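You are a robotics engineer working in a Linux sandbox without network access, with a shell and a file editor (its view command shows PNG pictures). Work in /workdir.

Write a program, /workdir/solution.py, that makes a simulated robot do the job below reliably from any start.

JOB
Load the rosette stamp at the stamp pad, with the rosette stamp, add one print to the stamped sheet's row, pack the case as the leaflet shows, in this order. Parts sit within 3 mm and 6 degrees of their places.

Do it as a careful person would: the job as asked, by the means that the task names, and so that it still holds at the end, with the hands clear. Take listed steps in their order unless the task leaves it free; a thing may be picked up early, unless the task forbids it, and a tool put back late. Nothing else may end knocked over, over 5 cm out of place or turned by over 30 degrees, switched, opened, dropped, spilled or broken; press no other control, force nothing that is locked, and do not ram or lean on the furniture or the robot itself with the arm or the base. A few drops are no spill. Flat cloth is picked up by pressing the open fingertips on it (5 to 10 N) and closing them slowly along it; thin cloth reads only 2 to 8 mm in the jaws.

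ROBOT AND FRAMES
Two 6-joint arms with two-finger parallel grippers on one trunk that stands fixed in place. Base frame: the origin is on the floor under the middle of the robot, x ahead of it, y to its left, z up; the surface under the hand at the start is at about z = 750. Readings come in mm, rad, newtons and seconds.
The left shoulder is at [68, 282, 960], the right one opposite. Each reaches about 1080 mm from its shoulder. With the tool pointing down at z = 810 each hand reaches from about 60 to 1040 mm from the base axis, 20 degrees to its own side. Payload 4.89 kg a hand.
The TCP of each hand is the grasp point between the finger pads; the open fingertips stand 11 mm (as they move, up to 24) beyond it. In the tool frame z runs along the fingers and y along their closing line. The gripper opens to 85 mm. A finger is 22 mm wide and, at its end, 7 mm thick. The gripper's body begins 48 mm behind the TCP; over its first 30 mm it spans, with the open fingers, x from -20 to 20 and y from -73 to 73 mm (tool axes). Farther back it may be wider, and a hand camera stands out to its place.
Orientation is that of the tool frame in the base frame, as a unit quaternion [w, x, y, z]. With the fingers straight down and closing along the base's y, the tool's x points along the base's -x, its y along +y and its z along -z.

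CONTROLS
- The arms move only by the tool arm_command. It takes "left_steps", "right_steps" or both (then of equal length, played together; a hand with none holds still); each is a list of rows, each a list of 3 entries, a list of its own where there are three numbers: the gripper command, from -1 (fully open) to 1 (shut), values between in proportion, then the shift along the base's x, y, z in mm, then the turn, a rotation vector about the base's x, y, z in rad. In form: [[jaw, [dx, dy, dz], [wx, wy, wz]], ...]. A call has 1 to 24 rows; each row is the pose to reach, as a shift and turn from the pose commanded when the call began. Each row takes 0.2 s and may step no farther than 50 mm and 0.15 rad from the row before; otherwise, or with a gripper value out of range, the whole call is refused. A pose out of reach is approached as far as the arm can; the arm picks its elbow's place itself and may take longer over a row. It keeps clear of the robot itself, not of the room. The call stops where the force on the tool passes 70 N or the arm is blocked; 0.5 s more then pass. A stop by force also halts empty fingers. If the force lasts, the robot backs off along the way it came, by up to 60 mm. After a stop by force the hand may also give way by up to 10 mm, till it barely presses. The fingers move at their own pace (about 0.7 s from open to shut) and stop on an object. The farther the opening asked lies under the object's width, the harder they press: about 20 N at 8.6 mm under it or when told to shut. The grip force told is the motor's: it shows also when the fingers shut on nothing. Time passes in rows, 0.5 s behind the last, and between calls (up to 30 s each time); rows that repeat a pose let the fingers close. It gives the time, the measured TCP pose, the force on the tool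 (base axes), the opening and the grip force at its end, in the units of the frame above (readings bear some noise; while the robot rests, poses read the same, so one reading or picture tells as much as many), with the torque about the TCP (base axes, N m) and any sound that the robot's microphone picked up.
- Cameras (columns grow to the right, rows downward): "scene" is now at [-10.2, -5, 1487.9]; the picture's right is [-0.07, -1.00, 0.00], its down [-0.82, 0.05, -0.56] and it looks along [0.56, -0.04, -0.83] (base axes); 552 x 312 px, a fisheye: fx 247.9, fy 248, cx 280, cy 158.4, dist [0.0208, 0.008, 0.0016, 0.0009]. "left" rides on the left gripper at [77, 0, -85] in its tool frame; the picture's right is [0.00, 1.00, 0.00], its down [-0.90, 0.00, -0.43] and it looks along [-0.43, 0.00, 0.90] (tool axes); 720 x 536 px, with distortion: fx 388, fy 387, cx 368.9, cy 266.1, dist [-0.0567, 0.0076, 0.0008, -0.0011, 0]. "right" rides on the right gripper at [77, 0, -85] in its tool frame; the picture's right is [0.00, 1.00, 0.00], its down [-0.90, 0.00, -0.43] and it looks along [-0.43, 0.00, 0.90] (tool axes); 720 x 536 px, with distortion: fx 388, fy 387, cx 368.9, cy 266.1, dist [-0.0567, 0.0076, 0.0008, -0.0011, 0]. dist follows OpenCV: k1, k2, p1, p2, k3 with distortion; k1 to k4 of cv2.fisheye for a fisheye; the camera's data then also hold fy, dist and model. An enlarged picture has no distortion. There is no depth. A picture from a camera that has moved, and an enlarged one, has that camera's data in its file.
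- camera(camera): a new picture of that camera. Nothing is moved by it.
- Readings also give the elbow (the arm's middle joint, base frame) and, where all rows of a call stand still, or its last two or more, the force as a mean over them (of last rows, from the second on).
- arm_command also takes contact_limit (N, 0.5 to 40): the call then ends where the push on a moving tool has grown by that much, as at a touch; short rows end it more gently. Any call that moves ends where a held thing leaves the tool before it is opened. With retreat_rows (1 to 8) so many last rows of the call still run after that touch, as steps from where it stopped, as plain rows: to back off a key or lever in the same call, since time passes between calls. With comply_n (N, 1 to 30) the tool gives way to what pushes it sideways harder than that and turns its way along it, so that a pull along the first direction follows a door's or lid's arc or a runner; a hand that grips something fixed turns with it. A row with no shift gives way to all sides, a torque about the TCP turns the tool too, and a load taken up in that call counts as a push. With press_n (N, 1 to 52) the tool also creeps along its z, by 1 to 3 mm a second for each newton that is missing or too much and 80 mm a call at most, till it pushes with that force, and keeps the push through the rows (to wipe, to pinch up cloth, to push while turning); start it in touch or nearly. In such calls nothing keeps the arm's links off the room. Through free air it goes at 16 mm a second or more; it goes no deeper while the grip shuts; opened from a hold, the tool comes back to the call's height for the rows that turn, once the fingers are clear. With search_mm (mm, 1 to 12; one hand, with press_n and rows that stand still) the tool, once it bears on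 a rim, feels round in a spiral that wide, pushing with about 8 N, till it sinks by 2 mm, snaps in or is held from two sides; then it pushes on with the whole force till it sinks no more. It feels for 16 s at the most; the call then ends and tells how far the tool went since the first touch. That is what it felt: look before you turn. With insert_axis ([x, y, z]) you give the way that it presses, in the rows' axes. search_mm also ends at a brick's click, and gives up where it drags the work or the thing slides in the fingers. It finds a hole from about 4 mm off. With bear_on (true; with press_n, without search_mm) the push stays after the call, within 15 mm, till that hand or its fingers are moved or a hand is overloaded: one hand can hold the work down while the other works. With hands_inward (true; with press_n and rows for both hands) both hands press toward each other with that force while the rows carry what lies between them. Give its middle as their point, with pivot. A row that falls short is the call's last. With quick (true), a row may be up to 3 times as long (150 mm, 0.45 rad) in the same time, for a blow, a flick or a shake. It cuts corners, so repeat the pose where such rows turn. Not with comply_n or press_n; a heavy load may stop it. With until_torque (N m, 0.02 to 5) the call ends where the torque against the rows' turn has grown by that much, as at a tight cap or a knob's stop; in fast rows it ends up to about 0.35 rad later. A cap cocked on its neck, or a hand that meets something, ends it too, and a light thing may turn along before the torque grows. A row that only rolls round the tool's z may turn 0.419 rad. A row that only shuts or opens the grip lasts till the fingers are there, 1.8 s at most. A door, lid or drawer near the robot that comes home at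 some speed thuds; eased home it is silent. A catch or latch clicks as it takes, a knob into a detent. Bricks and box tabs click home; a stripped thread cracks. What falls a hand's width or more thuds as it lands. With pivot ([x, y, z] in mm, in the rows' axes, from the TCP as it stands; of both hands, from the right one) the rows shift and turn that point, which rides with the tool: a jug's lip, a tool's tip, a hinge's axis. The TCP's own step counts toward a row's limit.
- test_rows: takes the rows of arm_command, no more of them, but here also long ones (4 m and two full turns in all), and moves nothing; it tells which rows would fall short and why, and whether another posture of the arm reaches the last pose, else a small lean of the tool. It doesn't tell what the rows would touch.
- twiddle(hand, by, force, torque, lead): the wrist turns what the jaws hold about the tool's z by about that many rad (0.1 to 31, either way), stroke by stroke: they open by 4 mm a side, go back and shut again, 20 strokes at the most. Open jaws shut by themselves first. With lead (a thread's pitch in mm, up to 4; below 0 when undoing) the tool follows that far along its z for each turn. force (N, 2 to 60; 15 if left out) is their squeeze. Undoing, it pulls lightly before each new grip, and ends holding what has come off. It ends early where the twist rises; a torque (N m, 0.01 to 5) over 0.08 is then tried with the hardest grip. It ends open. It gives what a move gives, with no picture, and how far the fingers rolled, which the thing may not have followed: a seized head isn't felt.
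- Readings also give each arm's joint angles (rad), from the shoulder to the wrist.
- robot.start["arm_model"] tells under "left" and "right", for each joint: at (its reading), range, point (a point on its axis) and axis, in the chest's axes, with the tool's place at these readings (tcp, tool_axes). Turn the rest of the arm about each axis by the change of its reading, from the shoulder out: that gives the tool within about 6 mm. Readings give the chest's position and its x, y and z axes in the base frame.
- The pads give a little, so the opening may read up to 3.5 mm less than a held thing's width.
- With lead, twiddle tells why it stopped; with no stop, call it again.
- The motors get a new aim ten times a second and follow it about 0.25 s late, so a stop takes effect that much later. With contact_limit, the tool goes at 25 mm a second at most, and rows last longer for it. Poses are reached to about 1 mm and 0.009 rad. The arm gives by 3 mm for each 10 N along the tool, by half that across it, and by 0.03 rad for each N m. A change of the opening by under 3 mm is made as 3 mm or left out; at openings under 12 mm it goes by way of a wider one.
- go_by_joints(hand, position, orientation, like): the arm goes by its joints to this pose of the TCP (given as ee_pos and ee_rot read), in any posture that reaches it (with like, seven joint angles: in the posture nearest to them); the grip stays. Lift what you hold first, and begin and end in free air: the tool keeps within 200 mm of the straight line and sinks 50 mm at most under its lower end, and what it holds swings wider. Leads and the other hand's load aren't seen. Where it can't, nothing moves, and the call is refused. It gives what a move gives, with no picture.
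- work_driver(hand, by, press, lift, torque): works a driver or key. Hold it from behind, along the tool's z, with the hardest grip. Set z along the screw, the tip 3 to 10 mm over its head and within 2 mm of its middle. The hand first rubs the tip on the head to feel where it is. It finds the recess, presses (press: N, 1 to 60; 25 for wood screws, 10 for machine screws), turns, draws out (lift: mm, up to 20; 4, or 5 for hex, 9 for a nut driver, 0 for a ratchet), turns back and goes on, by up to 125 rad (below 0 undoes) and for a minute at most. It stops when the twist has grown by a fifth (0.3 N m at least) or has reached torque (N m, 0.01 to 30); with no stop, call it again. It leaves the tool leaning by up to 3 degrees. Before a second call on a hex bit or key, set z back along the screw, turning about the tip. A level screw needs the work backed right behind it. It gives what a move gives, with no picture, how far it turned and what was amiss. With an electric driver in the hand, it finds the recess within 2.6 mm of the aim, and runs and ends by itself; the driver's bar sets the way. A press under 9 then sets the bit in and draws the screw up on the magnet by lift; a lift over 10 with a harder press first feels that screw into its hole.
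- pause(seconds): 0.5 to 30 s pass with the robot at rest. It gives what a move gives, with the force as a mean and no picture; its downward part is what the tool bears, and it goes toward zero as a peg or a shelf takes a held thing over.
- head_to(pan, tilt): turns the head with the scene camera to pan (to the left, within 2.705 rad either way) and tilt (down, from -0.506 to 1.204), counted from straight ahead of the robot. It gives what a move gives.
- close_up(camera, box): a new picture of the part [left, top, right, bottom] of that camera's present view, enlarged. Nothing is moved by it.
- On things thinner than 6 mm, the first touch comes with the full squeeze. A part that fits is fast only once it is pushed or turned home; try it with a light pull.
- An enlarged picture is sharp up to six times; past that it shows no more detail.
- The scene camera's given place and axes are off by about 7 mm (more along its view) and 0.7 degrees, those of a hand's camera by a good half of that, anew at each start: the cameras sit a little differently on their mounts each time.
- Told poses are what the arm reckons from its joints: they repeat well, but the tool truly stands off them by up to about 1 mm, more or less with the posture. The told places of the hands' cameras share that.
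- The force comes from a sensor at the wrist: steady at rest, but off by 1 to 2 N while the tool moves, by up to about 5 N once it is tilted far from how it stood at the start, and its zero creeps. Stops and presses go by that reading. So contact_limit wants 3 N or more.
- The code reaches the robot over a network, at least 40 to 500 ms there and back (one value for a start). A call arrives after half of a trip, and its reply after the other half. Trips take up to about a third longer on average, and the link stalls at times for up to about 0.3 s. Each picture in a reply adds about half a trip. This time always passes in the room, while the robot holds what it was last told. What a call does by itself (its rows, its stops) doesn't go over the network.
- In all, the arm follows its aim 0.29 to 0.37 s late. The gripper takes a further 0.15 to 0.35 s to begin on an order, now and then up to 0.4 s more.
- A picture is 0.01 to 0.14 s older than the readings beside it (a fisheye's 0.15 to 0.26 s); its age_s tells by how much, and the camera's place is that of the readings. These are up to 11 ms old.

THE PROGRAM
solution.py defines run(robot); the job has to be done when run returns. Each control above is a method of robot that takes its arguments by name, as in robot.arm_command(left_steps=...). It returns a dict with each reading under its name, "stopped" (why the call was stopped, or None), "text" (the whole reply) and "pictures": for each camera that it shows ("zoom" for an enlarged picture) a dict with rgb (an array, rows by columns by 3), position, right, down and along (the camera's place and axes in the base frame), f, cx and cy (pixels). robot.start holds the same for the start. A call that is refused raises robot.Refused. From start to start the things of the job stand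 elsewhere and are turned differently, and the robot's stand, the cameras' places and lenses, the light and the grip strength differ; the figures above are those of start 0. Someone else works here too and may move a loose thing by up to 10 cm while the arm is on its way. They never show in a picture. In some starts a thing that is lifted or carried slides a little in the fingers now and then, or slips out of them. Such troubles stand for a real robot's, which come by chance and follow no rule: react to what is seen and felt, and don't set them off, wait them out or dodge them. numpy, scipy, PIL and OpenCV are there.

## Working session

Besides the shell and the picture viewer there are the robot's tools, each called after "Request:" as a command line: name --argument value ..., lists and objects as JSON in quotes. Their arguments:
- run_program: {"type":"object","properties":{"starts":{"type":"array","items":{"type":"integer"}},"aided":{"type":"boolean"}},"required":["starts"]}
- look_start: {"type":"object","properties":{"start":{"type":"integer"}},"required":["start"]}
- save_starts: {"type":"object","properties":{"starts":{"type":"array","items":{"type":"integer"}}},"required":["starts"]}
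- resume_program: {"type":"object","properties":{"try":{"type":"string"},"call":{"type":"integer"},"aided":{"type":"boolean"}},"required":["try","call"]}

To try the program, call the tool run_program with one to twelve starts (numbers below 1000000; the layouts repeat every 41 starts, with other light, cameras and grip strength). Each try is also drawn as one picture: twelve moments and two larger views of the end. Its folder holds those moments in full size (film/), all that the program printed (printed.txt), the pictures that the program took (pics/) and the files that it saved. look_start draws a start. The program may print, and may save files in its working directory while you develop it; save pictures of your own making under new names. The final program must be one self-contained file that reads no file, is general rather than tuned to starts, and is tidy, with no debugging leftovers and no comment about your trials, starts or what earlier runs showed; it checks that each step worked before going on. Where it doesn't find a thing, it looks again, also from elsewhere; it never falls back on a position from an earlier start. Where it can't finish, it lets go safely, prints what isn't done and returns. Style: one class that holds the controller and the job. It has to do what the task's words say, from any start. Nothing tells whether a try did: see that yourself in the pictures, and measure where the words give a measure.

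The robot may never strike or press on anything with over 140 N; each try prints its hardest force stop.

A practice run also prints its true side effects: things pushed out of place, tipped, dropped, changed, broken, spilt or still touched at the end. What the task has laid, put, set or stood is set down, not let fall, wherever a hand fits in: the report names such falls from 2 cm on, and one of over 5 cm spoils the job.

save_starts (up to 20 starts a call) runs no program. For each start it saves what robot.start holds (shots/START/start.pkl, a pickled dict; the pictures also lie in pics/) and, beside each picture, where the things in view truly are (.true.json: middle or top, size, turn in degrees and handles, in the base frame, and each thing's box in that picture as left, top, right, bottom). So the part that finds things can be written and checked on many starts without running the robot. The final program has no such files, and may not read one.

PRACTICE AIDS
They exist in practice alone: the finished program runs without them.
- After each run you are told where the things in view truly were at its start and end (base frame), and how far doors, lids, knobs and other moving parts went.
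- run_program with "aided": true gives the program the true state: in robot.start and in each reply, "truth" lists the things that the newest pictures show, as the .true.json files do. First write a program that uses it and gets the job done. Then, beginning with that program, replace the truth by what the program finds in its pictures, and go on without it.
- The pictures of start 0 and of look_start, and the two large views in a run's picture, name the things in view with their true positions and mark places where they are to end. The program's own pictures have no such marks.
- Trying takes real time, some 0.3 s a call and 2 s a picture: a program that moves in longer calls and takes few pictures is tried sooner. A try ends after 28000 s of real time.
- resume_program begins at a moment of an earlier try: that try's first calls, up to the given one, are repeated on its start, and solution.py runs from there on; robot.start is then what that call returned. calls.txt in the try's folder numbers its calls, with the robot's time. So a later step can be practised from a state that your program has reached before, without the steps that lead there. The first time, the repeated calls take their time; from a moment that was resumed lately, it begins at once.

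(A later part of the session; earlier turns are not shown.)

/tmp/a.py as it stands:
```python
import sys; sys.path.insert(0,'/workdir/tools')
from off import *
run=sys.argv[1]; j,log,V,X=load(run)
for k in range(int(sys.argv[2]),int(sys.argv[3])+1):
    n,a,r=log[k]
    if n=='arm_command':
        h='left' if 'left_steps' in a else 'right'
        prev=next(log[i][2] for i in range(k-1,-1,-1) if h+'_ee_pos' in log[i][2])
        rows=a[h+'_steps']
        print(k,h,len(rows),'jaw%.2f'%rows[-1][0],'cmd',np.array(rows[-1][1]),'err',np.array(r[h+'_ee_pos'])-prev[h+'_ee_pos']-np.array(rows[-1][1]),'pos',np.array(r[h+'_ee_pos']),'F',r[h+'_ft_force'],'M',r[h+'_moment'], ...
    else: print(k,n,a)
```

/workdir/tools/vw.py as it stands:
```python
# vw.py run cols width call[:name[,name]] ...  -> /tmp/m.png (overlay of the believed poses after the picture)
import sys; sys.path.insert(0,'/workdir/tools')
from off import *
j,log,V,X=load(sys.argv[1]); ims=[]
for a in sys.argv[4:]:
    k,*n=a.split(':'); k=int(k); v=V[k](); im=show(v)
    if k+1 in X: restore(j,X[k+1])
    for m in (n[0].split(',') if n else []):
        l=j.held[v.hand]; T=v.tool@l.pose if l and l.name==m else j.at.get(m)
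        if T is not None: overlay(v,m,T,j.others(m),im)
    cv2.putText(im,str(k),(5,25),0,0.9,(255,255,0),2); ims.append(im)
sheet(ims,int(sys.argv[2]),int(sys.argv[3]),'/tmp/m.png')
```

Request:
run_program --starts '[100,101,102,103,104,105,106,107,108,109,110,111]' --aided true

```text
start 100: the program ran to its end; ended at 710 s after 353 calls; force stops 0; side effects: none; picture: runs/024_start100/film.png
truly, at the start (base frame, mm): rosette stamp middle [911.0, 178.0, 763.0], turned -109.0 degrees; stamp pad middle [795.0, 246.0, 757.0], turned -88.0 degrees; stamped sheet middle [772.0, 9.0, 750.0], its own corners [[624.0, 115.0, 750.0], [623.0, -95.0, 750.0], [920.0, -96.0, 750.0], [921.0, 114.0, 750.0]], 100% lying open; stamp case middle [593.0, -261.0, 756.0], turned -91.0 degrees; stamp pad lid middle [794.0, 246.0, 758.0], turned -88.0 degrees; star stamp middle [723.0, 224.0, 763.0], turned -58.0 degrees; heart stamp middle [871.0, -186.0, 767.0], turned -68.0 degrees; sun stamp middle [863.0, -232.0, 767.0], turned -104.0 degrees; moon stamp middle [861.0, -273.0, 767.0], turned -75.0 degrees; flower stamp middle [829.0, -183.0, 767.0], turned -68.0 degrees; arrow stamp middle [815.0, -268.0, 767.0], turned -85.0 degrees; clear hood middle [710.0, -255.0, 778.0], turned -87.0 degrees; invoice middle [705.0, -475.0, 750.0], its own corners [[596.0, -407.0, 750.0], [604.0, -555.0, 750.0], [814.0, -544.0, 750.0], [806.0, -396.0, 750.0]], 100% lying open; drop stamp middle [813.0, -312.0, 767.0], turned -119.0 degrees; leaf stamp middle [818.0, -230.0, 767.0], turned -71.0 degrees; picture stamp tray middle [842.0, -250.0, 756.0], turned -97.0 degrees
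truly, at the end (base frame, mm): rosette stamp middle [613.0, -267.0, 769.0], turned 90.0 degrees; stamp pad middle [595.0, -195.0, 763.0], turned -91.0 degrees; stamped sheet middle [772.0, 9.0, 750.0], its own corners [[624.0, 115.0, 750.0], [623.0, -95.0, 750.0], [920.0, -96.0, 750.0], [921.0, 114.0, 750.0]], 100% lying open; stamp case middle [593.0, -261.0, 756.0], turned -91.0 degrees; stamp pad lid middle [594.0, -194.0, 764.0], turned -91.0 degrees; star stamp middle [612.0, -300.0, 769.0], turned -91.0 degrees; heart stamp middle [613.0, -332.0, 769.0], turned -90.0 degrees; sun stamp middle [611.0, -366.0, 769.0], turned -151.0 degrees; moon stamp middle [574.0, -267.0, 769.0], turned -90.0 degrees; flower stamp middle [573.0, -300.0, 769.0], turned -163.0 degrees; arrow stamp middle [572.0, -333.0, 769.0], turned -90.0 degrees; clear hood middle [594.0, -260.0, 784.0], turned -91.0 degrees; rocker blotter middle [630.0, -665.0, 778.0], turned -84.0 degrees
truly, parts that move: red ink pad lid turns from 0 (shut) to 125 (open) degrees: -0 at the start, -0 to -0 on the way, -0 at the end
Trying again: the heart does not sit right.
Trying again: the hood slipped out of the fingers.
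The print is made and the case is packed.
real 1235 cpu 71 pictures 114 188

start 101: the program ran to its end; ended at 694 s after 311 calls; force stops 0; side effects: none; picture: runs/024_start101/film.png
truly, at the start (base frame, mm): rosette stamp middle [790.0, 52.0, 763.0], turned 12.0 degrees; stamp pad middle [827.0, 166.0, 757.0], turned -89.0 degrees; stamped sheet middle [672.0, -90.0, 750.0], its own corners [[524.0, 15.0, 750.0], [523.0, -195.0, 750.0], [820.0, -196.0, 750.0], [821.0, 14.0, 750.0]], 100% lying open; stamp case middle [448.0, -338.0, 756.0], turned -105.0 degrees; stamp pad lid middle [826.0, 166.0, 758.0], turned -89.0 degrees; star stamp middle [564.0, 89.0, 763.0], turned 36.0 degrees; heart stamp middle [771.0, -240.0, 767.0], turned -68.0 degrees; sun stamp middle [763.0, -286.0, 767.0], turned -104.0 degrees; moon stamp middle [762.0, -328.0, 767.0], turned -74.0 degrees; flower stamp middle [729.0, -237.0, 767.0], turned -67.0 degrees; arrow stamp middle [717.0, -323.0, 767.0], turned -84.0 degrees; clear hood middle [613.0, -354.0, 778.0], turned -92.0 degrees; drop stamp middle [714.0, -367.0, 767.0], turned -118.0 degrees; leaf stamp middle [719.0, -285.0, 767.0], turned -71.0 degrees; picture stamp tray middle [742.0, -305.0, 756.0], turned -96.0 degrees; tick stamp middle [758.0, -373.0, 767.0], turned -98.0 degrees
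truly, at the end (base frame, mm): rosette stamp middle [466.0, -349.0, 769.0], turned -105.0 degrees; stamp pad middle [467.0, -273.0, 763.0], turned -105.0 degrees; stamped sheet middle [672.0, -90.0, 750.0], its own corners [[524.0, 15.0, 750.0], [523.0, -195.0, 750.0], [820.0, -196.0, 750.0], [821.0, 14.0, 750.0]], 100% lying open; stamp case middle [448.0, -338.0, 756.0], turned -105.0 degrees; stamp pad lid middle [467.0, -272.0, 764.0], turned -105.0 degrees; star stamp middle [457.0, -380.0, 769.0], turned -34.0 degrees; heart stamp middle [450.0, -412.0, 769.0], turned -103.0 degrees; sun stamp middle [440.0, -443.0, 769.0], turned -165.0 degrees; moon stamp middle [428.0, -338.0, 769.0], turned -103.0 degrees; flower stamp middle [420.0, -370.0, 769.0], turned -34.0 degrees; arrow stamp middle [410.0, -402.0, 769.0], turned -106.0 degrees; clear hood middle [449.0, -337.0, 784.0], turned -105.0 degrees; rocker blotter middle [530.0, -765.0, 778.0], turned -84.0 degrees; phrase stamp middle [630.0, -735.0, 794.0], turned -95.0 degrees; invoice middle [605.0, -575.0, 750.0], its own corners [[496.0, -507.0, 750.0], [504.0, -654.0, 750.0], [714.0, -643.0, 750.0], [706.0, -496.0, 750.0]], 100% lying open; phrase stamp wheel middle [630.0, -739.0, 762.0], turned to 0.0 degrees (shut 0.0, open 270.0)
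truly, parts that move: phrase stamp wheel turns from 0 (shut) to 270 (open) degrees: 0 at the start, 0 to 0 on the way, 0 at the end; red ink pad lid turns from 0 (shut) to 125 (open) degrees: -0 at the start, -0 to -0 on the way, -0 at the end; pre-inked stamp top slides from 0 (shut) to 8 (open) mm: -0 at the start, -0 to -0 on the way, -0 at the end; blue ink pad lid turns from 0 (shut) to 125 (open) degrees: -0 at the start, -0 to -0 on the way, -0 at the end
The print is made and the case is packed.
real 1178 cpu 63 pictures 104 198

start 102: the program ran to its end; ended at 624 s after 304 calls; force stops 0; side effects: none; picture: runs/024_start102/film.png
truly, at the start (base frame, mm): rosette stamp middle [876.0, 44.0, 763.0], turned -129.0 degrees; stamp pad middle [830.0, 190.0, 757.0], turned -65.0 degrees; stamped sheet middle [772.0, -91.0, 750.0], its own corners [[624.0, 15.0, 750.0], [623.0, -195.0, 750.0], [920.0, -196.0, 750.0], [921.0, 14.0, 750.0]], 100% lying open; stamp case middle [615.0, -337.0, 756.0], turned -92.0 degrees; stamp pad lid middle [829.0, 190.0, 758.0], turned -65.0 degrees; star stamp middle [788.0, 97.0, 763.0], turned -26.0 degrees; heart stamp middle [868.0, -278.0, 767.0], turned -60.0 degrees; sun stamp middle [866.0, -325.0, 767.0], turned -96.0 degrees; moon stamp middle [870.0, -366.0, 767.0], turned -67.0 degrees; flower stamp middle [825.0, -281.0, 767.0], turned -60.0 degrees; arrow stamp middle [824.0, -368.0, 767.0], turned -77.0 degrees; clear hood middle [732.0, -332.0, 778.0], turned -91.0 degrees; leaf stamp middle [821.0, -329.0, 767.0], turned -63.0 degrees
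truly, at the end (base frame, mm): rosette stamp middle [635.0, -344.0, 769.0], turned 88.0 degrees; stamp pad middle [618.0, -269.0, 763.0], turned -92.0 degrees; stamped sheet middle [772.0, -91.0, 750.0], its own corners [[624.0, 15.0, 750.0], [623.0, -195.0, 750.0], [920.0, -196.0, 750.0], [921.0, 14.0, 750.0]], 100% lying open; stamp case middle [615.0, -337.0, 756.0], turned -92.0 degrees; stamp pad lid middle [617.0, -269.0, 764.0], turned -92.0 degrees; star stamp middle [633.0, -376.0, 769.0], turned -92.0 degrees; heart stamp middle [631.0, -410.0, 769.0], turned -93.0 degrees; sun stamp middle [631.0, -442.0, 769.0], turned 178.0 degrees; moon stamp middle [595.0, -342.0, 769.0], turned -90.0 degrees; flower stamp middle [593.0, -375.0, 769.0], turned -92.0 degrees; arrow stamp middle [592.0, -407.0, 769.0], turned -93.0 degrees; clear hood middle [615.0, -336.0, 784.0], turned -93.0 degrees; rocker blotter middle [630.0, -765.0, 778.0], turned -84.0 degrees
truly, parts that move: red ink pad lid turns from 0 (shut) to 125 (open) degrees: -0 at the start, -0 to -0 on the way, -0 at the end; phrase stamp wheel turns from 0 (shut) to 270 (open) degrees: 0 at the start, 0 to 0 on the way, 0 at the end; pre-inked stamp top slides from 0 (shut) to 8 (open) mm: -0 at the start, -0 to -0 on the way, -0 at the end; blue ink pad lid turns from 0 (shut) to 125 (open) degrees: -0 at the start, -0 to -0 on the way, -0 at the end
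The print is made and the case is packed.
real 1134 cpu 65 pictures 105 184

start 103: the program ran to its end; ended at 471 s after 198 calls; force stops 0; side effects: none; picture: runs/024_start103/film.png
truly, at the start (base frame, mm): rosette stamp middle [850.0, 273.0, 763.0], turned -140.0 degrees; stamp pad middle [961.0, 317.0, 757.0], turned -41.0 degrees; stamped sheet middle [822.0, 59.0, 750.0], its own corners [[674.0, 165.0, 750.0], [673.0, -45.0, 750.0], [970.0, -46.0, 750.0], [971.0, 164.0, 750.0]], 100% lying open; stamp case middle [599.0, -191.0, 756.0], turned -105.0 degrees; stamp pad lid middle [960.0, 316.0, 758.0], turned -41.0 degrees; star stamp middle [689.0, 237.0, 763.0], turned 156.0 degrees; heart stamp middle [916.0, -123.0, 767.0], turned -60.0 degrees; sun stamp middle [915.0, -170.0, 767.0], turned -96.0 degrees; flower stamp middle [874.0, -126.0, 767.0], turned -59.0 degrees; clear hood middle [771.0, -201.0, 778.0], turned -86.0 degrees; rocker blotter middle [680.0, -615.0, 778.0], turned -84.0 degrees
truly, at the end (base frame, mm): rosette stamp middle [528.0, 18.0, 763.0], turned 144.0 degrees; stamp pad middle [617.0, -124.0, 763.0], turned -105.0 degrees; stamped sheet middle [822.0, 59.0, 750.0], its own corners [[674.0, 165.0, 750.0], [673.0, -45.0, 750.0], [970.0, -46.0, 750.0], [971.0, 164.0, 750.0]], 100% lying open; stamp case middle [599.0, -191.0, 756.0], turned -105.0 degrees; stamp pad lid middle [615.0, -125.0, 770.0], turned -105.0 degrees; clear hood middle [771.0, -201.0, 778.0], turned -86.0 degrees
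truly, parts that move: red ink pad lid turns from 0 (shut) to 125 (open) degrees: -0 at the start, -0 to -0 on the way, -0 at the end
Trying again: the pad does not sit right.
Trying again: the lid does not sit right.
Trying again: the lid has been moved.
Trying again: the lid has been moved.
Trying again: the lid has been moved.
Trying again: the lid has been moved.
Trying again: the lid has been moved.
Trying again: the lid has been moved.
Stopped: the lid has been moved.
Not done: pack the lid; pack the rosette; pack the star; find the stamps in the tray; pack the heart; pack the sun; pack the moon; pack the flower; pack the arrow; check the case's contents; pack the hood.
real 788 cpu 30 pictures 70 129

start 104: the program ran to its end; ended at 652 s after 313 calls; force stops 0; side effects: none; picture: runs/024_start104/film.png
truly, at the start (base frame, mm): rosette stamp middle [960.0, 215.0, 763.0], turned -49.0 degrees; stamp pad middle [823.0, 352.0, 757.0], turned -63.0 degrees; stamped sheet middle [822.0, 59.0, 750.0], its own corners [[674.0, 165.0, 750.0], [673.0, -45.0, 750.0], [970.0, -46.0, 750.0], [971.0, 164.0, 750.0]], 100% lying open; stamp case middle [638.0, -201.0, 756.0], turned -98.0 degrees; stamp pad lid middle [822.0, 351.0, 758.0], turned -63.0 degrees; star stamp middle [753.0, 238.0, 763.0], turned -166.0 degrees; heart stamp middle [924.0, -81.0, 767.0], turned -61.0 degrees; sun stamp middle [921.0, -127.0, 767.0], turned -97.0 degrees; moon stamp middle [925.0, -169.0, 767.0], turned -67.0 degrees; flower stamp middle [881.0, -83.0, 767.0], turned -60.0 degrees; arrow stamp middle [879.0, -170.0, 767.0], turned -77.0 degrees; clear hood middle [785.0, -212.0, 778.0], turned -93.0 degrees; leaf stamp middle [877.0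, -131.0, 767.0], turned -64.0 degrees; drop stamp middle [882.0, -213.0, 767.0], turned -111.0 degrees
truly, at the end (base frame, mm): rosette stamp middle [657.0, -209.0, 769.0], turned -98.0 degrees; stamp pad middle [647.0, -134.0, 763.0], turned -98.0 degrees; stamped sheet middle [822.0, 59.0, 750.0], its own corners [[674.0, 165.0, 750.0], [673.0, -45.0, 750.0], [970.0, -46.0, 750.0], [971.0, 164.0, 750.0]], 100% lying open; stamp case middle [638.0, -201.0, 756.0], turned -98.0 degrees; stamp pad lid middle [646.0, -134.0, 764.0], turned -98.0 degrees; star stamp middle [652.0, -242.0, 769.0], turned 118.0 degrees; heart stamp middle [648.0, -274.0, 769.0], turned -98.0 degrees; sun stamp middle [644.0, -307.0, 769.0], turned -97.0 degrees; moon stamp middle [618.0, -203.0, 769.0], turned -96.0 degrees; flower stamp middle [614.0, -236.0, 769.0], turned -26.0 degrees; arrow stamp middle [609.0, -269.0, 769.0], turned -98.0 degrees; clear hood middle [639.0, -200.0, 784.0], turned -98.0 degrees
truly, parts that move: red ink pad lid turns from 0 (shut) to 125 (open) degrees: -0 at the start, -0 to -0 on the way, -0 at the end
Trying again: the fingers did not close on the rosette.
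The print is made and the case is packed.
real 1107 cpu 64 pictures 107 184

start 105: the program ran to its end; ended at 681 s after 309 calls; force stops 0; side effects: none; picture: runs/024_start105/film.png
truly, at the start (base frame, mm): rosette stamp middle [875.0, 140.0, 763.0], turned -143.0 degrees; stamp pad middle [779.0, 210.0, 757.0], turned -81.0 degrees; stamped sheet middle [772.0, -41.0, 750.0], its own corners [[624.0, 65.0, 750.0], [623.0, -145.0, 750.0], [920.0, -146.0, 750.0], [921.0, 64.0, 750.0]], 100% lying open; stamp case middle [600.0, -310.0, 756.0], turned 92.0 degrees; stamp pad lid middle [778.0, 210.0, 758.0], turned -81.0 degrees; star stamp middle [759.0, 93.0, 763.0], turned -31.0 degrees; heart stamp middle [877.0, -208.0, 767.0], turned -61.0 degrees; sun stamp middle [874.0, -254.0, 767.0], turned -97.0 degrees; moon stamp middle [877.0, -296.0, 767.0], turned -68.0 degrees; flower stamp middle [834.0, -210.0, 767.0], turned -61.0 degrees; arrow stamp middle [831.0, -297.0, 767.0], turned -78.0 degrees; clear hood middle [726.0, -295.0, 778.0], turned -86.0 degrees; drop stamp middle [834.0, -340.0, 767.0], turned -112.0 degrees; leaf stamp middle [829.0, -258.0, 767.0], turned -64.0 degrees; invoice middle [705.0, -525.0, 750.0], its own corners [[596.0, -457.0, 750.0], [604.0, -605.0, 750.0], [814.0, -594.0, 750.0], [806.0, -446.0, 750.0]], 100% lying open; picture stamp tray middle [855.0, -275.0, 756.0], turned -90.0 degrees
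truly, at the end (base frame, mm): rosette stamp middle [580.0, -304.0, 769.0], turned -88.0 degrees; stamp pad middle [601.0, -378.0, 763.0], turned 92.0 degrees; stamped sheet middle [772.0, -41.0, 750.0], its own corners [[624.0, 65.0, 750.0], [623.0, -145.0, 750.0], [920.0, -146.0, 750.0], [921.0, 64.0, 750.0]], 100% lying open; stamp case middle [600.0, -310.0, 756.0], turned 92.0 degrees; stamp pad lid middle [602.0, -377.0, 764.0], turned 92.0 degrees; star stamp middle [579.0, -272.0, 769.0], turned 20.0 degrees; heart stamp middle [578.0, -239.0, 769.0], turned 91.0 degrees; sun stamp middle [577.0, -205.0, 769.0], turned -29.0 degrees; moon stamp middle [620.0, -304.0, 769.0], turned 93.0 degrees; flower stamp middle [619.0, -270.0, 769.0], turned 20.0 degrees; arrow stamp middle [618.0, -238.0, 769.0], turned 91.0 degrees; clear hood middle [599.0, -309.0, 784.0], turned -88.0 degrees; rocker blotter middle [630.0, -715.0, 778.0], turned -84.0 degrees
truly, parts that move: red ink pad lid turns from 0 (shut) to 125 (open) degrees: -0 at the start, -0 to -0 on the way, -0 at the end; phrase stamp wheel turns from 0 (shut) to 270 (open) degrees: 0 at the start, 0 to 0 on the way, 0 at the end; pre-inked stamp top slides from 0 (shut) to 8 (open) mm: -0 at the start, -0 to -0 on the way, -0 at the end; blue ink pad lid turns from 0 (shut) to 125 (open) degrees: -0 at the start, -0 to -0 on the way, -0 at the end
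Trying again: the fingers did not close on the pad.
The print is made and the case is packed.
real 1201 cpu 64 pictures 106 201

start 106: the program ran to its end; ended at 768 s after 391 calls; force stops 0; side effects: none; picture: runs/024_start106/film.png
truly, at the start (base frame, mm): rosette stamp middle [957.0, 142.0, 763.0], turned -134.0 degrees; stamp pad middle [879.0, 303.0, 757.0], turned -58.0 degrees; stamped sheet middle [822.0, 9.0, 750.0], its own corners [[674.0, 115.0, 750.0], [673.0, -95.0, 750.0], [970.0, -96.0, 750.0], [971.0, 114.0, 750.0]], 100% lying open; stamp case middle [632.0, -240.0, 756.0], turned -90.0 degrees; stamp pad lid middle [878.0, 303.0, 758.0], turned -58.0 degrees; star stamp middle [799.0, 162.0, 763.0], turned -26.0 degrees; heart stamp middle [927.0, -158.0, 767.0], turned -61.0 degrees; sun stamp middle [924.0, -205.0, 767.0], turned -97.0 degrees; moon stamp middle [927.0, -246.0, 767.0], turned -68.0 degrees; flower stamp middle [884.0, -160.0, 767.0], turned -61.0 degrees; arrow stamp middle [881.0, -247.0, 767.0], turned -78.0 degrees; clear hood middle [789.0, -237.0, 778.0], turned -89.0 degrees; invoice middle [755.0, -475.0, 750.0], its own corners [[646.0, -407.0, 750.0], [654.0, -555.0, 750.0], [864.0, -544.0, 750.0], [856.0, -396.0, 750.0]], 100% lying open
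truly, at the end (base frame, mm): rosette stamp middle [652.0, -246.0, 769.0], turned 90.0 degrees; stamp pad middle [632.0, -172.0, 763.0], turned -89.0 degrees; stamped sheet middle [823.0, 10.0, 750.0], its own corners [[676.0, 117.0, 750.0], [673.0, -93.0, 750.0], [970.0, -97.0, 750.0], [973.0, 113.0, 750.0]], 100% lying open; stamp case middle [632.0, -240.0, 756.0], turned -90.0 degrees; stamp pad lid middle [630.0, -173.0, 764.0], turned -90.0 degrees; star stamp middle [652.0, -279.0, 769.0], turned -88.0 degrees; heart stamp middle [652.0, -312.0, 769.0], turned -90.0 degrees; sun stamp middle [652.0, -345.0, 769.0], turned -149.0 degrees; moon stamp middle [612.0, -247.0, 769.0], turned -88.0 degrees; flower stamp middle [612.0, -279.0, 769.0], turned -162.0 degrees; arrow stamp middle [612.0, -312.0, 769.0], turned -90.0 degrees; clear hood middle [632.0, -241.0, 784.0], turned -89.0 degrees
truly, parts that move: red ink pad lid turns from 0 (shut) to 125 (open) degrees: -0 at the start, -0 to -0 on the way, -0 at the end; phrase stamp wheel turns from 0 (shut) to 270 (open) degrees: 0 at the start, 0 to 0 on the way, 0 at the end; pre-inked stamp top slides from 0 (shut) to 8 (open) mm: -0 at the start, -0 to -0 on the way, -0 at the end; blue ink pad lid turns from 0 (shut) to 125 (open) degrees: -0 at the start, -0 to -0 on the way, -0 at the end
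Trying again: the lid slipped out of the fingers.
Trying again: the pad does not sit right.
Trying again: the pad does not sit right.
Trying again: the pad has been moved.
Trying again: the pad does not sit right.
Trying again: the pad has been moved.
Trying again: the star slipped out of the fingers.
The print is made and the case is packed.
real 1305 cpu 74 pictures 135 196

start 107: the program ran to its end; ended at 602 s after 314 calls; force stops 0; side effects: none; picture: runs/024_start107/film.png
truly, at the start (base frame, mm): stamp pad middle [773.0, 253.0, 757.0], turned -37.0 degrees; stamped sheet middle [772.0, 9.0, 750.0], its own corners [[624.0, 115.0, 750.0], [623.0, -95.0, 750.0], [920.0, -96.0, 750.0], [921.0, 114.0, 750.0]], 100% lying open; stamp case middle [577.0, -237.0, 756.0], turned -86.0 degrees; stamp pad lid middle [772.0, 252.0, 758.0], turned -37.0 degrees; star stamp middle [722.0, 152.0, 763.0], turned -51.0 degrees; heart stamp middle [874.0, -156.0, 767.0], turned -59.0 degrees; sun stamp middle [873.0, -202.0, 767.0], turned -95.0 degrees; moon stamp middle [878.0, -244.0, 767.0], turned -66.0 degrees; flower stamp middle [832.0, -159.0, 767.0], turned -59.0 degrees; arrow stamp middle [832.0, -246.0, 767.0], turned -76.0 degrees; clear hood middle [710.0, -229.0, 778.0], turned -90.0 degrees; leaf stamp middle [829.0, -207.0, 767.0], turned -62.0 degrees; drop stamp middle [836.0, -289.0, 767.0], turned -110.0 degrees; invoice middle [705.0, -475.0, 750.0], its own corners [[596.0, -407.0, 750.0], [604.0, -555.0, 750.0], [814.0, -544.0, 750.0], [806.0, -396.0, 750.0]], 100% lying open; picture stamp tray middle [855.0, -224.0, 756.0], turned -88.0 degrees
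truly, at the end (base frame, mm): rosette stamp middle [598.0, -241.0, 769.0], turned 94.0 degrees; stamp pad middle [572.0, -169.0, 763.0], turned -86.0 degrees; stamped sheet middle [772.0, 9.0, 750.0], its own corners [[624.0, 115.0, 750.0], [623.0, -95.0, 750.0], [920.0, -96.0, 750.0], [921.0, 114.0, 750.0]], 100% lying open; stamp case middle [577.0, -237.0, 756.0], turned -86.0 degrees; stamp pad lid middle [572.0, -168.0, 764.0], turned -86.0 degrees; star stamp middle [600.0, -274.0, 769.0], turned -86.0 degrees; heart stamp middle [602.0, -307.0, 769.0], turned -86.0 degrees; sun stamp middle [605.0, -340.0, 769.0], turned -146.0 degrees; moon stamp middle [557.0, -243.0, 769.0], turned -86.0 degrees; flower stamp middle [560.0, -276.0, 769.0], turned -158.0 degrees; arrow stamp middle [562.0, -310.0, 769.0], turned -86.0 degrees; clear hood middle [577.0, -237.0, 784.0], turned -86.0 degrees; rocker blotter middle [630.0, -665.0, 778.0], turned -84.0 degrees
truly, parts that move: red ink pad lid turns from 0 (shut) to 125 (open) degrees: -0 at the start, -0 to -0 on the way, -0 at the end; phrase stamp wheel turns from 0 (shut) to 270 (open) degrees: 0 at the start, 0 to 0 on the way, 0 at the end; blue ink pad lid turns from 0 (shut) to 125 (open) degrees: -0 at the start, -0 to -0 on the way, -0 at the end
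Trying again: the lid slipped out of the fingers.
The print is made and the case is packed.
real 1062 cpu 63 pictures 107 180

start 108: the program ran to its end; ended at 690 s after 351 calls; force stops 0; side effects: none; picture: runs/024_start108/film.png
truly, at the start (base frame, mm): rosette stamp middle [869.0, 205.0, 763.0], turned -112.0 degrees; stamp pad middle [812.0, 333.0, 757.0], turned -67.0 degrees; stamped sheet middle [822.0, 9.0, 750.0], its own corners [[674.0, 115.0, 750.0], [673.0, -95.0, 750.0], [970.0, -96.0, 750.0], [971.0, 114.0, 750.0]], 100% lying open; stamp case middle [658.0, -249.0, 756.0], turned -94.0 degrees; stamp pad lid middle [811.0, 332.0, 758.0], turned -67.0 degrees; star stamp middle [737.0, 225.0, 763.0], turned -52.0 degrees; heart stamp middle [922.0, -194.0, 767.0], turned -63.0 degrees; sun stamp middle [918.0, -241.0, 767.0], turned -99.0 degrees; moon stamp middle [920.0, -282.0, 767.0], turned -70.0 degrees; flower stamp middle [880.0, -195.0, 767.0], turned -63.0 degrees; arrow stamp middle [874.0, -281.0, 767.0], turned -80.0 degrees; clear hood middle [774.0, -246.0, 778.0], turned -89.0 degrees; leaf stamp middle [873.0, -243.0, 767.0], turned -66.0 degrees; drop stamp middle [875.0, -325.0, 767.0], turned -114.0 degrees; picture stamp tray middle [898.0, -261.0, 756.0], turned -92.0 degrees; tick stamp middle [919.0, -328.0, 767.0], turned -93.0 degrees
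truly, at the end (base frame, mm): rosette stamp middle [678.0, -256.0, 769.0], turned 86.0 degrees; stamp pad middle [663.0, -180.0, 763.0], turned -94.0 degrees; stamped sheet middle [822.0, 9.0, 750.0], its own corners [[674.0, 115.0, 750.0], [673.0, -95.0, 750.0], [970.0, -96.0, 750.0], [971.0, 114.0, 750.0]], 100% lying open; stamp case middle [658.0, -249.0, 756.0], turned -94.0 degrees; stamp pad lid middle [662.0, -181.0, 764.0], turned -94.0 degrees; star stamp middle [675.0, -289.0, 769.0], turned -94.0 degrees; heart stamp middle [674.0, -322.0, 769.0], turned -93.0 degrees; sun stamp middle [671.0, -355.0, 769.0], turned -154.0 degrees; moon stamp middle [638.0, -254.0, 769.0], turned -92.0 degrees; flower stamp middle [636.0, -287.0, 769.0], turned -167.0 degrees; arrow stamp middle [634.0, -319.0, 769.0], turned -93.0 degrees; clear hood middle [658.0, -248.0, 784.0], turned -94.0 degrees; rocker blotter middle [680.0, -665.0, 778.0], turned -84.0 degrees
truly, parts that move: red ink pad lid turns from 0 (shut) to 125 (open) degrees: -0 at the start, -0 to -0 on the way, -0 at the end; pre-inked stamp top slides from 0 (shut) to 8 (open) mm: -0 at the start, -0 to -0 on the way, -0 at the end
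Trying again: the pad slipped out of the fingers.
Trying again: the pad cannot be made out in the fingers.
Trying again: the pad cannot be made out in the fingers.
Trying again: the pad slipped out of the fingers.
The print is made and the case is packed.
real 1257 cpu 68 pictures 118 181

start 109: the program ran to its end; ended at 664 s after 313 calls; force stops 0; side effects: none; picture: runs/024_start109/film.png
truly, at the start (base frame, mm): rosette stamp middle [907.0, 99.0, 763.0], turned -127.0 degrees; stamp pad middle [782.0, 247.0, 757.0], turned -64.0 degrees; stamped sheet middle [772.0, -41.0, 750.0], its own corners [[624.0, 65.0, 750.0], [623.0, -145.0, 750.0], [920.0, -146.0, 750.0], [921.0, 64.0, 750.0]], 100% lying open; stamp case middle [598.0, -292.0, 756.0], turned -90.0 degrees; stamp pad lid middle [781.0, 247.0, 758.0], turned -64.0 degrees; star stamp middle [738.0, 109.0, 763.0], turned 123.0 degrees; heart stamp middle [863.0, -238.0, 767.0], turned -61.0 degrees; sun stamp middle [860.0, -285.0, 767.0], turned -97.0 degrees; moon stamp middle [864.0, -327.0, 767.0], turned -67.0 degrees; flower stamp middle [820.0, -241.0, 767.0], turned -60.0 degrees; arrow stamp middle [818.0, -328.0, 767.0], turned -77.0 degrees; clear hood middle [720.0, -291.0, 778.0], turned -88.0 degrees; drop stamp middle [821.0, -371.0, 767.0], turned -111.0 degrees; leaf stamp middle [816.0, -289.0, 767.0], turned -64.0 degrees; tick stamp middle [865.0, -372.0, 767.0], turned -91.0 degrees; picture stamp tray middle [842.0, -306.0, 756.0], turned -89.0 degrees
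truly, at the end (base frame, mm): rosette stamp middle [618.0, -298.0, 769.0], turned 90.0 degrees; stamp pad middle [599.0, -224.0, 763.0], turned -90.0 degrees; stamped sheet middle [772.0, -41.0, 750.0], its own corners [[624.0, 65.0, 750.0], [623.0, -145.0, 750.0], [920.0, -146.0, 750.0], [921.0, 64.0, 750.0]], 100% lying open; stamp case middle [598.0, -292.0, 756.0], turned -90.0 degrees; stamp pad lid middle [598.0, -225.0, 765.0], turned -90.0 degrees; star stamp middle [618.0, -331.0, 769.0], turned 53.0 degrees; heart stamp middle [618.0, -364.0, 769.0], turned -90.0 degrees; sun stamp middle [618.0, -397.0, 769.0], turned -150.0 degrees; moon stamp middle [579.0, -297.0, 769.0], turned -89.0 degrees; flower stamp middle [579.0, -331.0, 769.0], turned -161.0 degrees; arrow stamp middle [578.0, -364.0, 769.0], turned -90.0 degrees; clear hood middle [598.0, -292.0, 784.0], turned -90.0 degrees; rocker blotter middle [630.0, -715.0, 778.0], turned -84.0 degrees
truly, parts that move: red ink pad lid turns from 0 (shut) to 125 (open) degrees: -0 at the start, -0 to -0 on the way, -0 at the end
Trying again: the pad slipped out of the fingers.
The print is made and the case is packed.
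real 1184 cpu 66 pictures 106 193

start 110: the program ran to its end; ended at 634 s after 334 calls; force stops 0; side effects: none; picture: runs/024_start110/film.png
truly, at the start (base frame, mm): rosette stamp middle [887.0, 267.0, 763.0], turned -121.0 degrees; stamp pad middle [806.0, 396.0, 757.0], turned -98.0 degrees; stamped sheet middle [772.0, 109.0, 750.0], its own corners [[624.0, 215.0, 750.0], [623.0, 5.0, 750.0], [920.0, 4.0, 750.0], [921.0, 214.0, 750.0]], 100% lying open; stamp case middle [553.0, -148.0, 756.0], turned -97.0 degrees; stamp pad lid middle [805.0, 396.0, 758.0], turned -98.0 degrees; star stamp middle [627.0, 253.0, 763.0], turned -22.0 degrees; heart stamp middle [868.0, -74.0, 767.0], turned -66.0 degrees; sun stamp middle [862.0, -120.0, 767.0], turned -101.0 degrees; moon stamp middle [862.0, -161.0, 767.0], turned -72.0 degrees; flower stamp middle [825.0, -72.0, 767.0], turned -65.0 degrees; arrow stamp middle [816.0, -159.0, 767.0], turned -82.0 degrees; clear hood middle [698.0, -150.0, 778.0], turned -101.0 degrees; invoice middle [705.0, -375.0, 750.0], its own corners [[596.0, -307.0, 750.0], [604.0, -455.0, 750.0], [814.0, -444.0, 750.0], [806.0, -296.0, 750.0]], 100% lying open; drop stamp middle [816.0, -202.0, 767.0], turned -116.0 degrees; leaf stamp middle [817.0, -120.0, 767.0], turned -68.0 degrees; picture stamp tray middle [841.0, -139.0, 756.0], turned -94.0 degrees
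truly, at the end (base frame, mm): rosette stamp middle [572.0, -157.0, 769.0], turned 84.0 degrees; stamp pad middle [561.0, -81.0, 763.0], turned -96.0 degrees; stamped sheet middle [772.0, 109.0, 750.0], its own corners [[624.0, 215.0, 750.0], [623.0, 5.0, 750.0], [920.0, 4.0, 750.0], [921.0, 214.0, 750.0]], 100% lying open; stamp case middle [553.0, -148.0, 756.0], turned -97.0 degrees; stamp pad lid middle [560.0, -81.0, 764.0], turned -97.0 degrees; star stamp middle [568.0, -189.0, 769.0], turned -97.0 degrees; heart stamp middle [565.0, -221.0, 769.0], turned -97.0 degrees; sun stamp middle [561.0, -254.0, 769.0], turned -67.0 degrees; flower stamp middle [529.0, -184.0, 769.0], turned -25.0 degrees; arrow stamp middle [525.0, -217.0, 769.0], turned -97.0 degrees; clear hood middle [554.0, -148.0, 784.0], turned -97.0 degrees; rocker blotter middle [630.0, -565.0, 778.0], turned -84.0 degrees; seal press lever middle [670.0, -813.0, 832.0], turned to -0.0 degrees (shut 0.0, open 31.0)
truly, parts that move: seal press lever turns from 0 (shut) to 31 (open) degrees: -0 at the start, -0 to -0 on the way, -0 at the end; red ink pad lid turns from 0 (shut) to 125 (open) degrees: -0 at the start, -0 to -0 on the way, -0 at the end; phrase stamp wheel turns from 0 (shut) to 270 (open) degrees: 0 at the start, 0 to 0 on the way, 0 at the end; blue ink pad lid turns from 0 (shut) to 125 (open) degrees: -0 at the start, -0 to -0 on the way, -0 at the end; pre-inked stamp top slides from 0 (shut) to 8 (open) mm: -0 at the start, -0 to -0 on the way, -0 at the end
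Trying again: the lid slipped out of the fingers.
Trying again: the lid has been moved.
Trying again: the hood cannot be made out in the fingers.
The print is made and the case is packed.
real 1112 cpu 66 pictures 115 168

start 111: the program ran to its end; ended at 625 s after 310 calls; force stops 0; side effects: none; picture: runs/024_start111/film.png
truly, at the start (base frame, mm): rosette stamp middle [826.0, 106.0, 763.0], turned -144.0 degrees; stamp pad middle [815.0, 217.0, 757.0], turned -66.0 degrees; stamped sheet middle [822.0, -90.0, 750.0], its own corners [[674.0, 15.0, 750.0], [673.0, -195.0, 750.0], [970.0, -196.0, 750.0], [971.0, 14.0, 750.0]], 100% lying open; stamp case middle [648.0, -346.0, 756.0], turned -91.0 degrees; stamp pad lid middle [814.0, 217.0, 758.0], turned -66.0 degrees; star stamp middle [914.0, 51.0, 763.0], turned -133.0 degrees; heart stamp middle [927.0, -258.0, 767.0], turned -61.0 degrees; sun stamp middle [924.0, -304.0, 767.0], turned -97.0 degrees; moon stamp middle [927.0, -346.0, 767.0], turned -68.0 degrees; flower stamp middle [884.0, -260.0, 767.0], turned -61.0 degrees; arrow stamp middle [881.0, -346.0, 767.0], turned -78.0 degrees; clear hood middle [792.0, -344.0, 778.0], turned -90.0 degrees; invoice middle [755.0, -575.0, 750.0], its own corners [[646.0, -507.0, 750.0], [654.0, -654.0, 750.0], [864.0, -643.0, 750.0], [856.0, -496.0, 750.0]], 100% lying open; drop stamp middle [884.0, -390.0, 767.0], turned -112.0 degrees; leaf stamp middle [879.0, -308.0, 767.0], turned -64.0 degrees; tick stamp middle [927.0, -391.0, 767.0], turned -91.0 degrees
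truly, at the end (base frame, mm): rosette stamp middle [669.0, -351.0, 769.0], turned 89.0 degrees; stamp pad middle [650.0, -278.0, 763.0], turned -91.0 degrees; stamped sheet middle [822.0, -90.0, 750.0], its own corners [[674.0, 15.0, 750.0], [673.0, -195.0, 750.0], [970.0, -196.0, 750.0], [971.0, 14.0, 750.0]], 100% lying open; stamp case middle [648.0, -346.0, 756.0], turned -91.0 degrees; stamp pad lid middle [649.0, -279.0, 764.0], turned -91.0 degrees; star stamp middle [667.0, -385.0, 769.0], turned -164.0 degrees; heart stamp middle [667.0, -418.0, 769.0], turned -90.0 degrees; sun stamp middle [667.0, -450.0, 769.0], turned -150.0 degrees; moon stamp middle [628.0, -352.0, 769.0], turned -91.0 degrees; flower stamp middle [628.0, -384.0, 769.0], turned -163.0 degrees; arrow stamp middle [627.0, -417.0, 769.0], turned -92.0 degrees; clear hood middle [648.0, -346.0, 784.0], turned -91.0 degrees
truly, parts that move: red ink pad lid turns from 0 (shut) to 125 (open) degrees: -0 at the start, -0 to -0 on the way, -0 at the end; phrase stamp wheel turns from 0 (shut) to 270 (open) degrees: 0 at the start, 0 to 0 on the way, 0 at the end; pre-inked stamp top slides from 0 (shut) to 8 (open) mm: -0 at the start, -0 to -0 on the way, -0 at the end; blue ink pad lid turns from 0 (shut) to 125 (open) degrees: -0 at the start, -0 to -0 on the way, -0 at the end
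Trying again: the pad has been moved.
The print is made and the case is packed.
real 1075 cpu 66 pictures 108 174
```

```bash
cd /workdir; grep -n "" runs/024_start103/trace.txt | sed -n '36,100p' | cut -c1-170 | grep -v ">>"
```

```text
36:#104 t231  still rosette True [956.5 73.7 751.4 | 29.6 t0.0] 1.00 true [956.0, 73.0] 750.0 -151.0 t0
37:#109 t242  still sheet True [822.8 59.8 750.7 | -90.3 t0.0] 1.00 
38:#110 t242 prints ([-39.17 133.33] [-64.67 133.83] [-15.17 133.83])
39:#112 t247 spot [527.9 18.8 750.0 | 0.0 t0.0]
40:#114 t251  hold rosette [ 0.47 -0.56  0.47] [-1.25  0.59  0.29] 1.00 12.8 true [527.0, 19.0] 790.0 144.0 t1
41:#116 t258  feel False [-0.01  0.12  1.54] [ 1.4 -0.6  0.7]
42:#120 t267 exam pad True [597.1 218.6 750.1 | -36.6 t0.0] 1.00 true [597.0, 219.0] 750.0 -37.0 t0
43:#120 t267 grip pad ('left', [0.0, -0.0, 0.0], [-0.0, 0.0, 23.0])
44:#122 t272  still pad True [596.6 218.9 751.1 | -36.6 t0.0] 0.99 true [597.0, 219.0] 750.0 -37.0 t0
45:#127 t285  still case True [599.0 -190.7 750.6 | -105.1 t0.1] 0.92 true [599.0, -191.0] 750.0 -105.0 t0
46:#128 t285  hold pad [ 0.05 -0.3   0.06] [ 0.07 -0.41 -0.06] 0.85 60.4 true [617.0, -125.0] 790.0 -105.0 t0
47:#130 t292  feel True [ 0.21 -0.85  1.28] [ 0.4 -0.8  1. ]
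48:#134 t301 exam pad True [617.3 -126.5 756.3 | -105.3 t0.0] 0.98 true [617.0, -126.0] 756.0 -105.0 t0
49:#134 t301  still case True [599.5 -190.8 750.1 | -105.1 t0.0] 1.00 true [599.0, -191.0] 750.0 -105.0 t0
50:#134 t301 PLACED pad False [1.26 0.36 0.59] -0.21 0.01
51:#134 SETBACK the pad does not sit right
53:#137 t311 exam pad True [617.3 -125.6 756.8 | -105.6 t1.5] 0.98 true [617.0, -126.0] 756.0 -105.0 t0
54:#137 t311 grip pad ('right', [180.0, -0.0, 0.0], [0.0, -0.0, 23.0])
55:#139 t317  still pad True [616.9 -126.5 757.4 | -105.6 t0.0] 0.89 true [617.0, -126.0] 756.0 -105.0 t0
56:#144 t327  still case True [598.7 -190.4 750.1 | -105.4 t0.0] 1.00 true [599.0, -191.0] 750.0 -105.0 t0
57:#145 t327  hold pad [0.02 0.11 0.5 ] [ 0.11 -0.07  0.02] 0.84 60.4 true [617.0, -125.0] 791.0 -105.0 t0
58:#147 t334  feel True [-0.31  0.26  1.16] [0.3 0.5 0.5]
59:#151 t342 exam pad True [617.3 -123.7 756.6 | -105.6 t1.5] 0.98 true [617.0, -124.0] 756.0 -105.0 t0
60:#151 t342  still case True [599.2 -190.0 750.2 | -105.4 t0.0] 1.00 true [599.0, -191.0] 750.0 -105.0 t0
61:#151 t342 PLACED pad True [-0.79 -0.12  0.73] -0.21 1.53
62:#154 t352 exam lid True [588.4 89.7 750.4 | -36.0 t0.0] 1.00 true [588.0, 90.0] 750.0 -36.0 t0
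63:#154 t352 grip lid ('left', [0.0, -0.0, 0.0], [52.0, 0.0, 25.0])
64:#156 t357  still lid True [588.5 90.4 750.4 | -36.0 t0.0] 1.00 true [588.0, 90.0] 750.0 -36.0 t0
65:#161 t369  still case True [598.9 -190.9 750.3 | -105.1 t0.1] 0.99 true [599.0, -191.0] 750.0 -105.0 t0
66:#162 t369  hold lid [ 0.65 -0.71  0.01] [-0.14 -0.27 -0.  ] 0.78 63.2 true [616.0, -123.0] 791.0 -106.0 t0
67:#164 t377  feel True [-0.19 -0.53  0.12] [ 0.2 -0.5  1. ]
68:#168 t385 exam lid True [615.5 -124.8 763.3 | -105.3 t0.0] 0.87 true [615.0, -125.0] 757.0 -105.0 t7
69:#168 t385  still case True [599.3 -191.0 750.4 | -105.1 t0.0] 1.00 true [599.0, -191.0] 750.0 -105.0 t0
70:#168 t385 PLACED lid False [ 0.33 -0.17  5.37] -0.05 0.01
71:#168 SETBACK the lid does not sit right
73:#171 t395 exam lid True [615.8 -124.2 762.8 | -105.8 t0.0] 0.86 true [615.0, -125.0] 757.0 -105.0 t7
74:#171 t395 grip lid ('right', [180.0, -0.0, 0.0], [-52.0, 0.0, 25.0])
75:#173 t401  still lid False [615.8 -124.2 762.8 | -105.8 t0.0] 0.45 true [615.0, -125.0] 757.0 -105.0 t7
76:#173 SETBACK the lid has been moved
78:#175 t406 exam lid True [615.4 -124.3 762.7 | -105.8 t0.0] 0.86 true [615.0, -125.0] 757.0 -105.0 t7
79:#175 t406 grip lid ('right', [180.0, -0.0, 0.0], [-52.0, 0.0, 25.0])
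80:#177 t412  still lid False [615.4 -124.3 762.7 | -105.8 t0.0] 0.39 true [615.0, -125.0] 757.0 -105.0 t7
81:#177 SETBACK the lid has been moved
83:#179 t417 exam lid True [615.6 -124.3 762.9 | -105.9 t0.0] 0.86 true [615.0, -125.0] 757.0 -105.0 t7
84:#179 t417 grip lid ('right', [180.0, -0.0, 0.0], [-52.0, 0.0, 25.0])
85:#181 t422  still lid False [615.6 -124.3 762.9 | -105.9 t0.0] 0.41 true [615.0, -125.0] 757.0 -105.0 t7
86:#181 SETBACK the lid has been moved
88:#183 t428 exam lid True [615.9 -124.4 763.0 | -105.9 t0.0] 0.87 true [615.0, -125.0] 757.0 -105.0 t7
89:#183 t428 grip lid ('right', [180.0, -0.0, 0.0], [-52.0, 0.0, 25.0])
90:#185 t433  still lid False [615.9 -124.4 763.0 | -105.9 t0.0] 0.45 true [615.0, -125.0] 757.0 -105.0 t7
91:#185 SETBACK the lid has been moved
93:#187 t438 exam lid True [615.8 -124.3 762.8 | -105.9 t0.0] 0.87 true [615.0, -125.0] 757.0 -105.0 t7
94:#187 t438 grip lid ('right', [180.0, -0.0, 0.0], [-52.0, 0.0, 25.0])
95:#189 t444  still lid False [615.8 -124.3 762.8 | -105.9 t0.0] 0.40 true [615.0, -125.0] 757.0 -105.0 t7
96:#189 SETBACK the lid has been moved
98:#191 t449 exam lid True [615.8 -124.3 762.6 | -105.8 t0.0] 0.86 true [615.0, -125.0] 757.0 -105.0 t7
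99:#191 t449 grip lid ('right', [180.0, -0.0, 0.0], [-52.0, 0.0, 25.0])
100:#193 t454  still lid False [615.8 -124.3 762.6 | -105.8 t0.0] 0.40 true [615.0, -125.0] 757.0 -105.0 t7
```

```bash
cd /workdir && grep "pad\|feel\|SETB\|case" runs/024_start106/trace.txt | sed -n '14,70p' | cut -c1-170 | grep -v ">>"
```

```text
#137 t268  still pad True [598.8 153.3 751.0 | -20.5 t0.0] 0.98 true [599.0, 154.0] 750.0 -20.0 t0
#142 t280  still case True [631.3 -240.6 750.3 | -89.6 t0.0] 1.00 true [632.0, -240.0] 750.0 -90.0 t0
#143 t280  hold pad [ 0.22 -0.08  0.15] [ 0.04  0.03 -0.  ] 0.82 60.5 true [631.0, -173.0] 790.0 -90.0 t0
#145 t286  feel True [ 0.16 -0.93  1.39] [-0.2  0.4 -0.4]
#149 t294 exam pad True [630.8 -173.8 756.3 | -89.3 t0.0] 0.94 true [631.0, -174.0] 756.0 -89.0 t0
#149 t294  still case True [631.3 -240.4 750.4 | -89.6 t0.0] 1.00 true [632.0, -240.0] 750.0 -90.0 t0
#149 t294 PLACED pad False [1.39 0.07 0.33] 0.24 0.02
#149 SETBACK the pad does not sit right
#152 t305 exam pad True [630.4 -173.1 756.5 | -89.2 t0.0] 0.92 true [631.0, -174.0] 756.0 -89.0 t0
#152 t305 grip pad ('right', [180.0, -0.0, 0.0], [0.0, -0.0, 23.0])
#154 t310  still pad True [630.4 -173.8 756.8 | -89.2 t0.0] 0.96 true [631.0, -174.0] 756.0 -89.0 t0
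#159 t319  still case True [631.5 -240.1 750.1 | -89.5 t0.0] 0.99 true [632.0, -240.0] 750.0 -90.0 t0
#160 t319  hold pad [ 0.24 -0.18 -0.01] [0.04 0.   0.  ] 0.86 60.5 true [632.0, -172.0] 791.0 -90.0 t0
#162 t325  feel True [ 0.7  -0.12  1.26] [ 0.5 -0.3  0.3]
#166 t333 exam pad True [632.4 -171.9 755.8 | -89.4 t0.0] 0.83 true [632.0, -172.0] 756.0 -89.0 t0
#166 t333  still case True [631.7 -240.4 750.0 | -89.5 t0.0] 1.00 true [632.0, -240.0] 750.0 -90.0 t0
#166 t333 PLACED pad False [-0.51  1.31  0.19] 0.11 0.01
#166 SETBACK the pad does not sit right
#168 t335 exam pad True [631.6 -171.5 756.3 | -89.3 t0.0] 0.96 true [632.0, -172.0] 756.0 -89.0 t0
#168 t335 grip pad ('right', [180.0, -0.0, 0.0], [0.0, -0.0, 23.0])
#170 t340  still pad False [631.6 -171.5 756.3 | -89.3 t0.0] 0.63 true [632.0, -172.0] 756.0 -89.0 t0
#170 SETBACK the pad has been moved
#172 t345 exam pad True [632.0 -171.3 755.7 | -89.3 t0.0] 0.83 true [632.0, -172.0] 756.0 -89.0 t0
#172 t345 grip pad ('right', [180.0, -0.0, 0.0], [0.0, -0.0, 23.0])
#174 t350  still pad True [631.9 -171.7 756.8 | -89.3 t0.0] 0.97 true [632.0, -172.0] 756.0 -89.0 t0
#179 t360  still case True [631.6 -240.0 750.1 | -89.6 t0.0] 0.99 true [632.0, -240.0] 750.0 -90.0 t0
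#180 t360  hold pad [ 0.28  0.06 -0.09] [-0.14 -0.23  0.05] 0.85 60.5 true [631.0, -173.0] 790.0 -89.0 t0
#182 t366  feel True [0.52 0.15 1.5 ] [ 0.8 -0.6  0.5]
#186 t373 exam pad True [631.7 -170.9 756.2 | -89.4 t0.0] 0.86 true [632.0, -172.0] 756.0 -89.0 t0
#186 t373  still case True [631.3 -239.8 750.0 | -89.5 t0.0] 1.00 true [632.0, -240.0] 750.0 -90.0 t0
#186 t373 PLACED pad False [-0.93  0.96  0.59] 0.10 0.01
#186 SETBACK the pad does not sit right
#188 t376 exam pad True [631.7 -170.8 756.2 | -89.3 t0.0] 0.91 true [632.0, -172.0] 756.0 -89.0 t0
#188 t376 grip pad ('right', [180.0, -0.0, 0.0], [0.0, -0.0, 23.0])
#190 t381  still pad False [631.7 -170.8 756.2 | -89.3 t0.0] 0.63 true [632.0, -172.0] 756.0 -89.0 t0
#190 SETBACK the pad has been moved
#192 t386 exam pad True [631.6 -171.3 756.2 | -89.3 t0.0] 0.91 true [632.0, -172.0] 756.0 -89.0 t0
#192 t386 grip pad ('right', [180.0, -0.0, 0.0], [0.0, -0.0, 23.0])
#194 t391  still pad True [631.5 -171.6 756.8 | -89.3 t0.0] 0.95 true [632.0, -172.0] 756.0 -89.0 t0
#199 t400  still case True [631.5 -240.4 750.1 | -89.5 t0.0] 0.98 true [632.0, -240.0] 750.0 -90.0 t0
#200 t400  hold pad [-0.14  0.21 -0.09] [ 0.03 -0.26  0.18] 0.87 60.5 true [631.0, -172.0] 791.0 -90.0 t0
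#202 t406  feel True [0.62 0.2  1.51] [ 0.5 -0.6  0.9]
#206 t414 exam pad True [631.6 -171.5 756.6 | -89.5 t0.0] 0.95 true [632.0, -172.0] 756.0 -90.0 t0
#206 t414  still case True [631.3 -239.8 750.3 | -89.5 t0.0] 1.00 true [632.0, -240.0] 750.0 -90.0 t0
#206 t414 PLACED pad True [-0.33  0.89  0.65] -0.01 0.01
#215 t434  still case True [631.1 -240.1 750.1 | -89.5 t0.0] 1.00 true [632.0, -240.0] 750.0 -90.0 t0
#218 t440  feel True [ 0.1  -0.27  3.32] [-0.8 -0.5  0.9]
#221 t444  still case True [630.9 -239.6 750.1 | -89.5 t0.0] 1.00 true [632.0, -240.0] 750.0 -90.0 t0
#224 t449  feel True [-0.11 -0.27  1.54] [ 0.7 -0.5  0.5]
#228 t457  still case True [631.3 -240.1 750.1 | -89.5 t0.0] 1.00 true [632.0, -240.0] 750.0 -90.0 t0
#237 t474  still case True [630.9 -240.1 750.2 | -89.5 t0.1] 1.00 true [632.0, -240.0] 750.0 -90.0 t0
#240 t479  feel False [0.32 0.03 1.78] [ 0.8 -0.6  0. ]
```

```bash
cd /workdir && python3 tools/vw.py 024_start103 2 560 162:lid 168:lid 171:lid 173:lid; python3 /tmp/a.py 024_start103 161 168
```

```text
161 camera {'camera': 'left'}
162 close_up {'camera': 'left', 'box': [62, 0, 703, 476]}
163 left 4 jaw1.00 cmd [ -0.01  -2.17 -19.92] err [-0.09 -0.33  0.12] pos [ 601.9 -174.6  797.2] F [0.4, -0.3, 0.6] M [0.02, 0.06, -0.01] op 63.2 
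164 left 17 jaw1.00 cmd [  0.09   0.33 -16.62] err [-0.19 -0.53  2.62] pos [ 601.8 -174.8  783.2] F [0.2, -0.5, 1.0] M [0.12, -0.02, -0.04] op 63.2 stopped in row 17 (left hand): the force on the tool changed
165 left 1 jaw-0.69 cmd [0. 0. 0.] err [0. 0. 0.] pos [ 601.8 -174.8  783.2] F [0.1, -0.2, -0.1] M [0.02, 0.0, -0.03] op 72.4 
166 left 6 jaw-0.69 cmd [ 0.  0. 60.] err [ 0.   1.1 -0.5] pos [ 601.8 -173.7  842.7] F [0.0, -1.1, 0.2] M [0.15, 0.0, -0.02] op 72.4 
167 left 19 jaw-0.69 cmd [48.65 39.07 16.86] err [ 0.35 -0.87  0.64] pos [ 650.8 -135.5  860.2] F [0.4, -0.5, 0.1] M [0.07, 0.05, -0.03] op 72.4 
168 close_up {'camera': 'left', 'box': [199, 60, 553, 324]}
```

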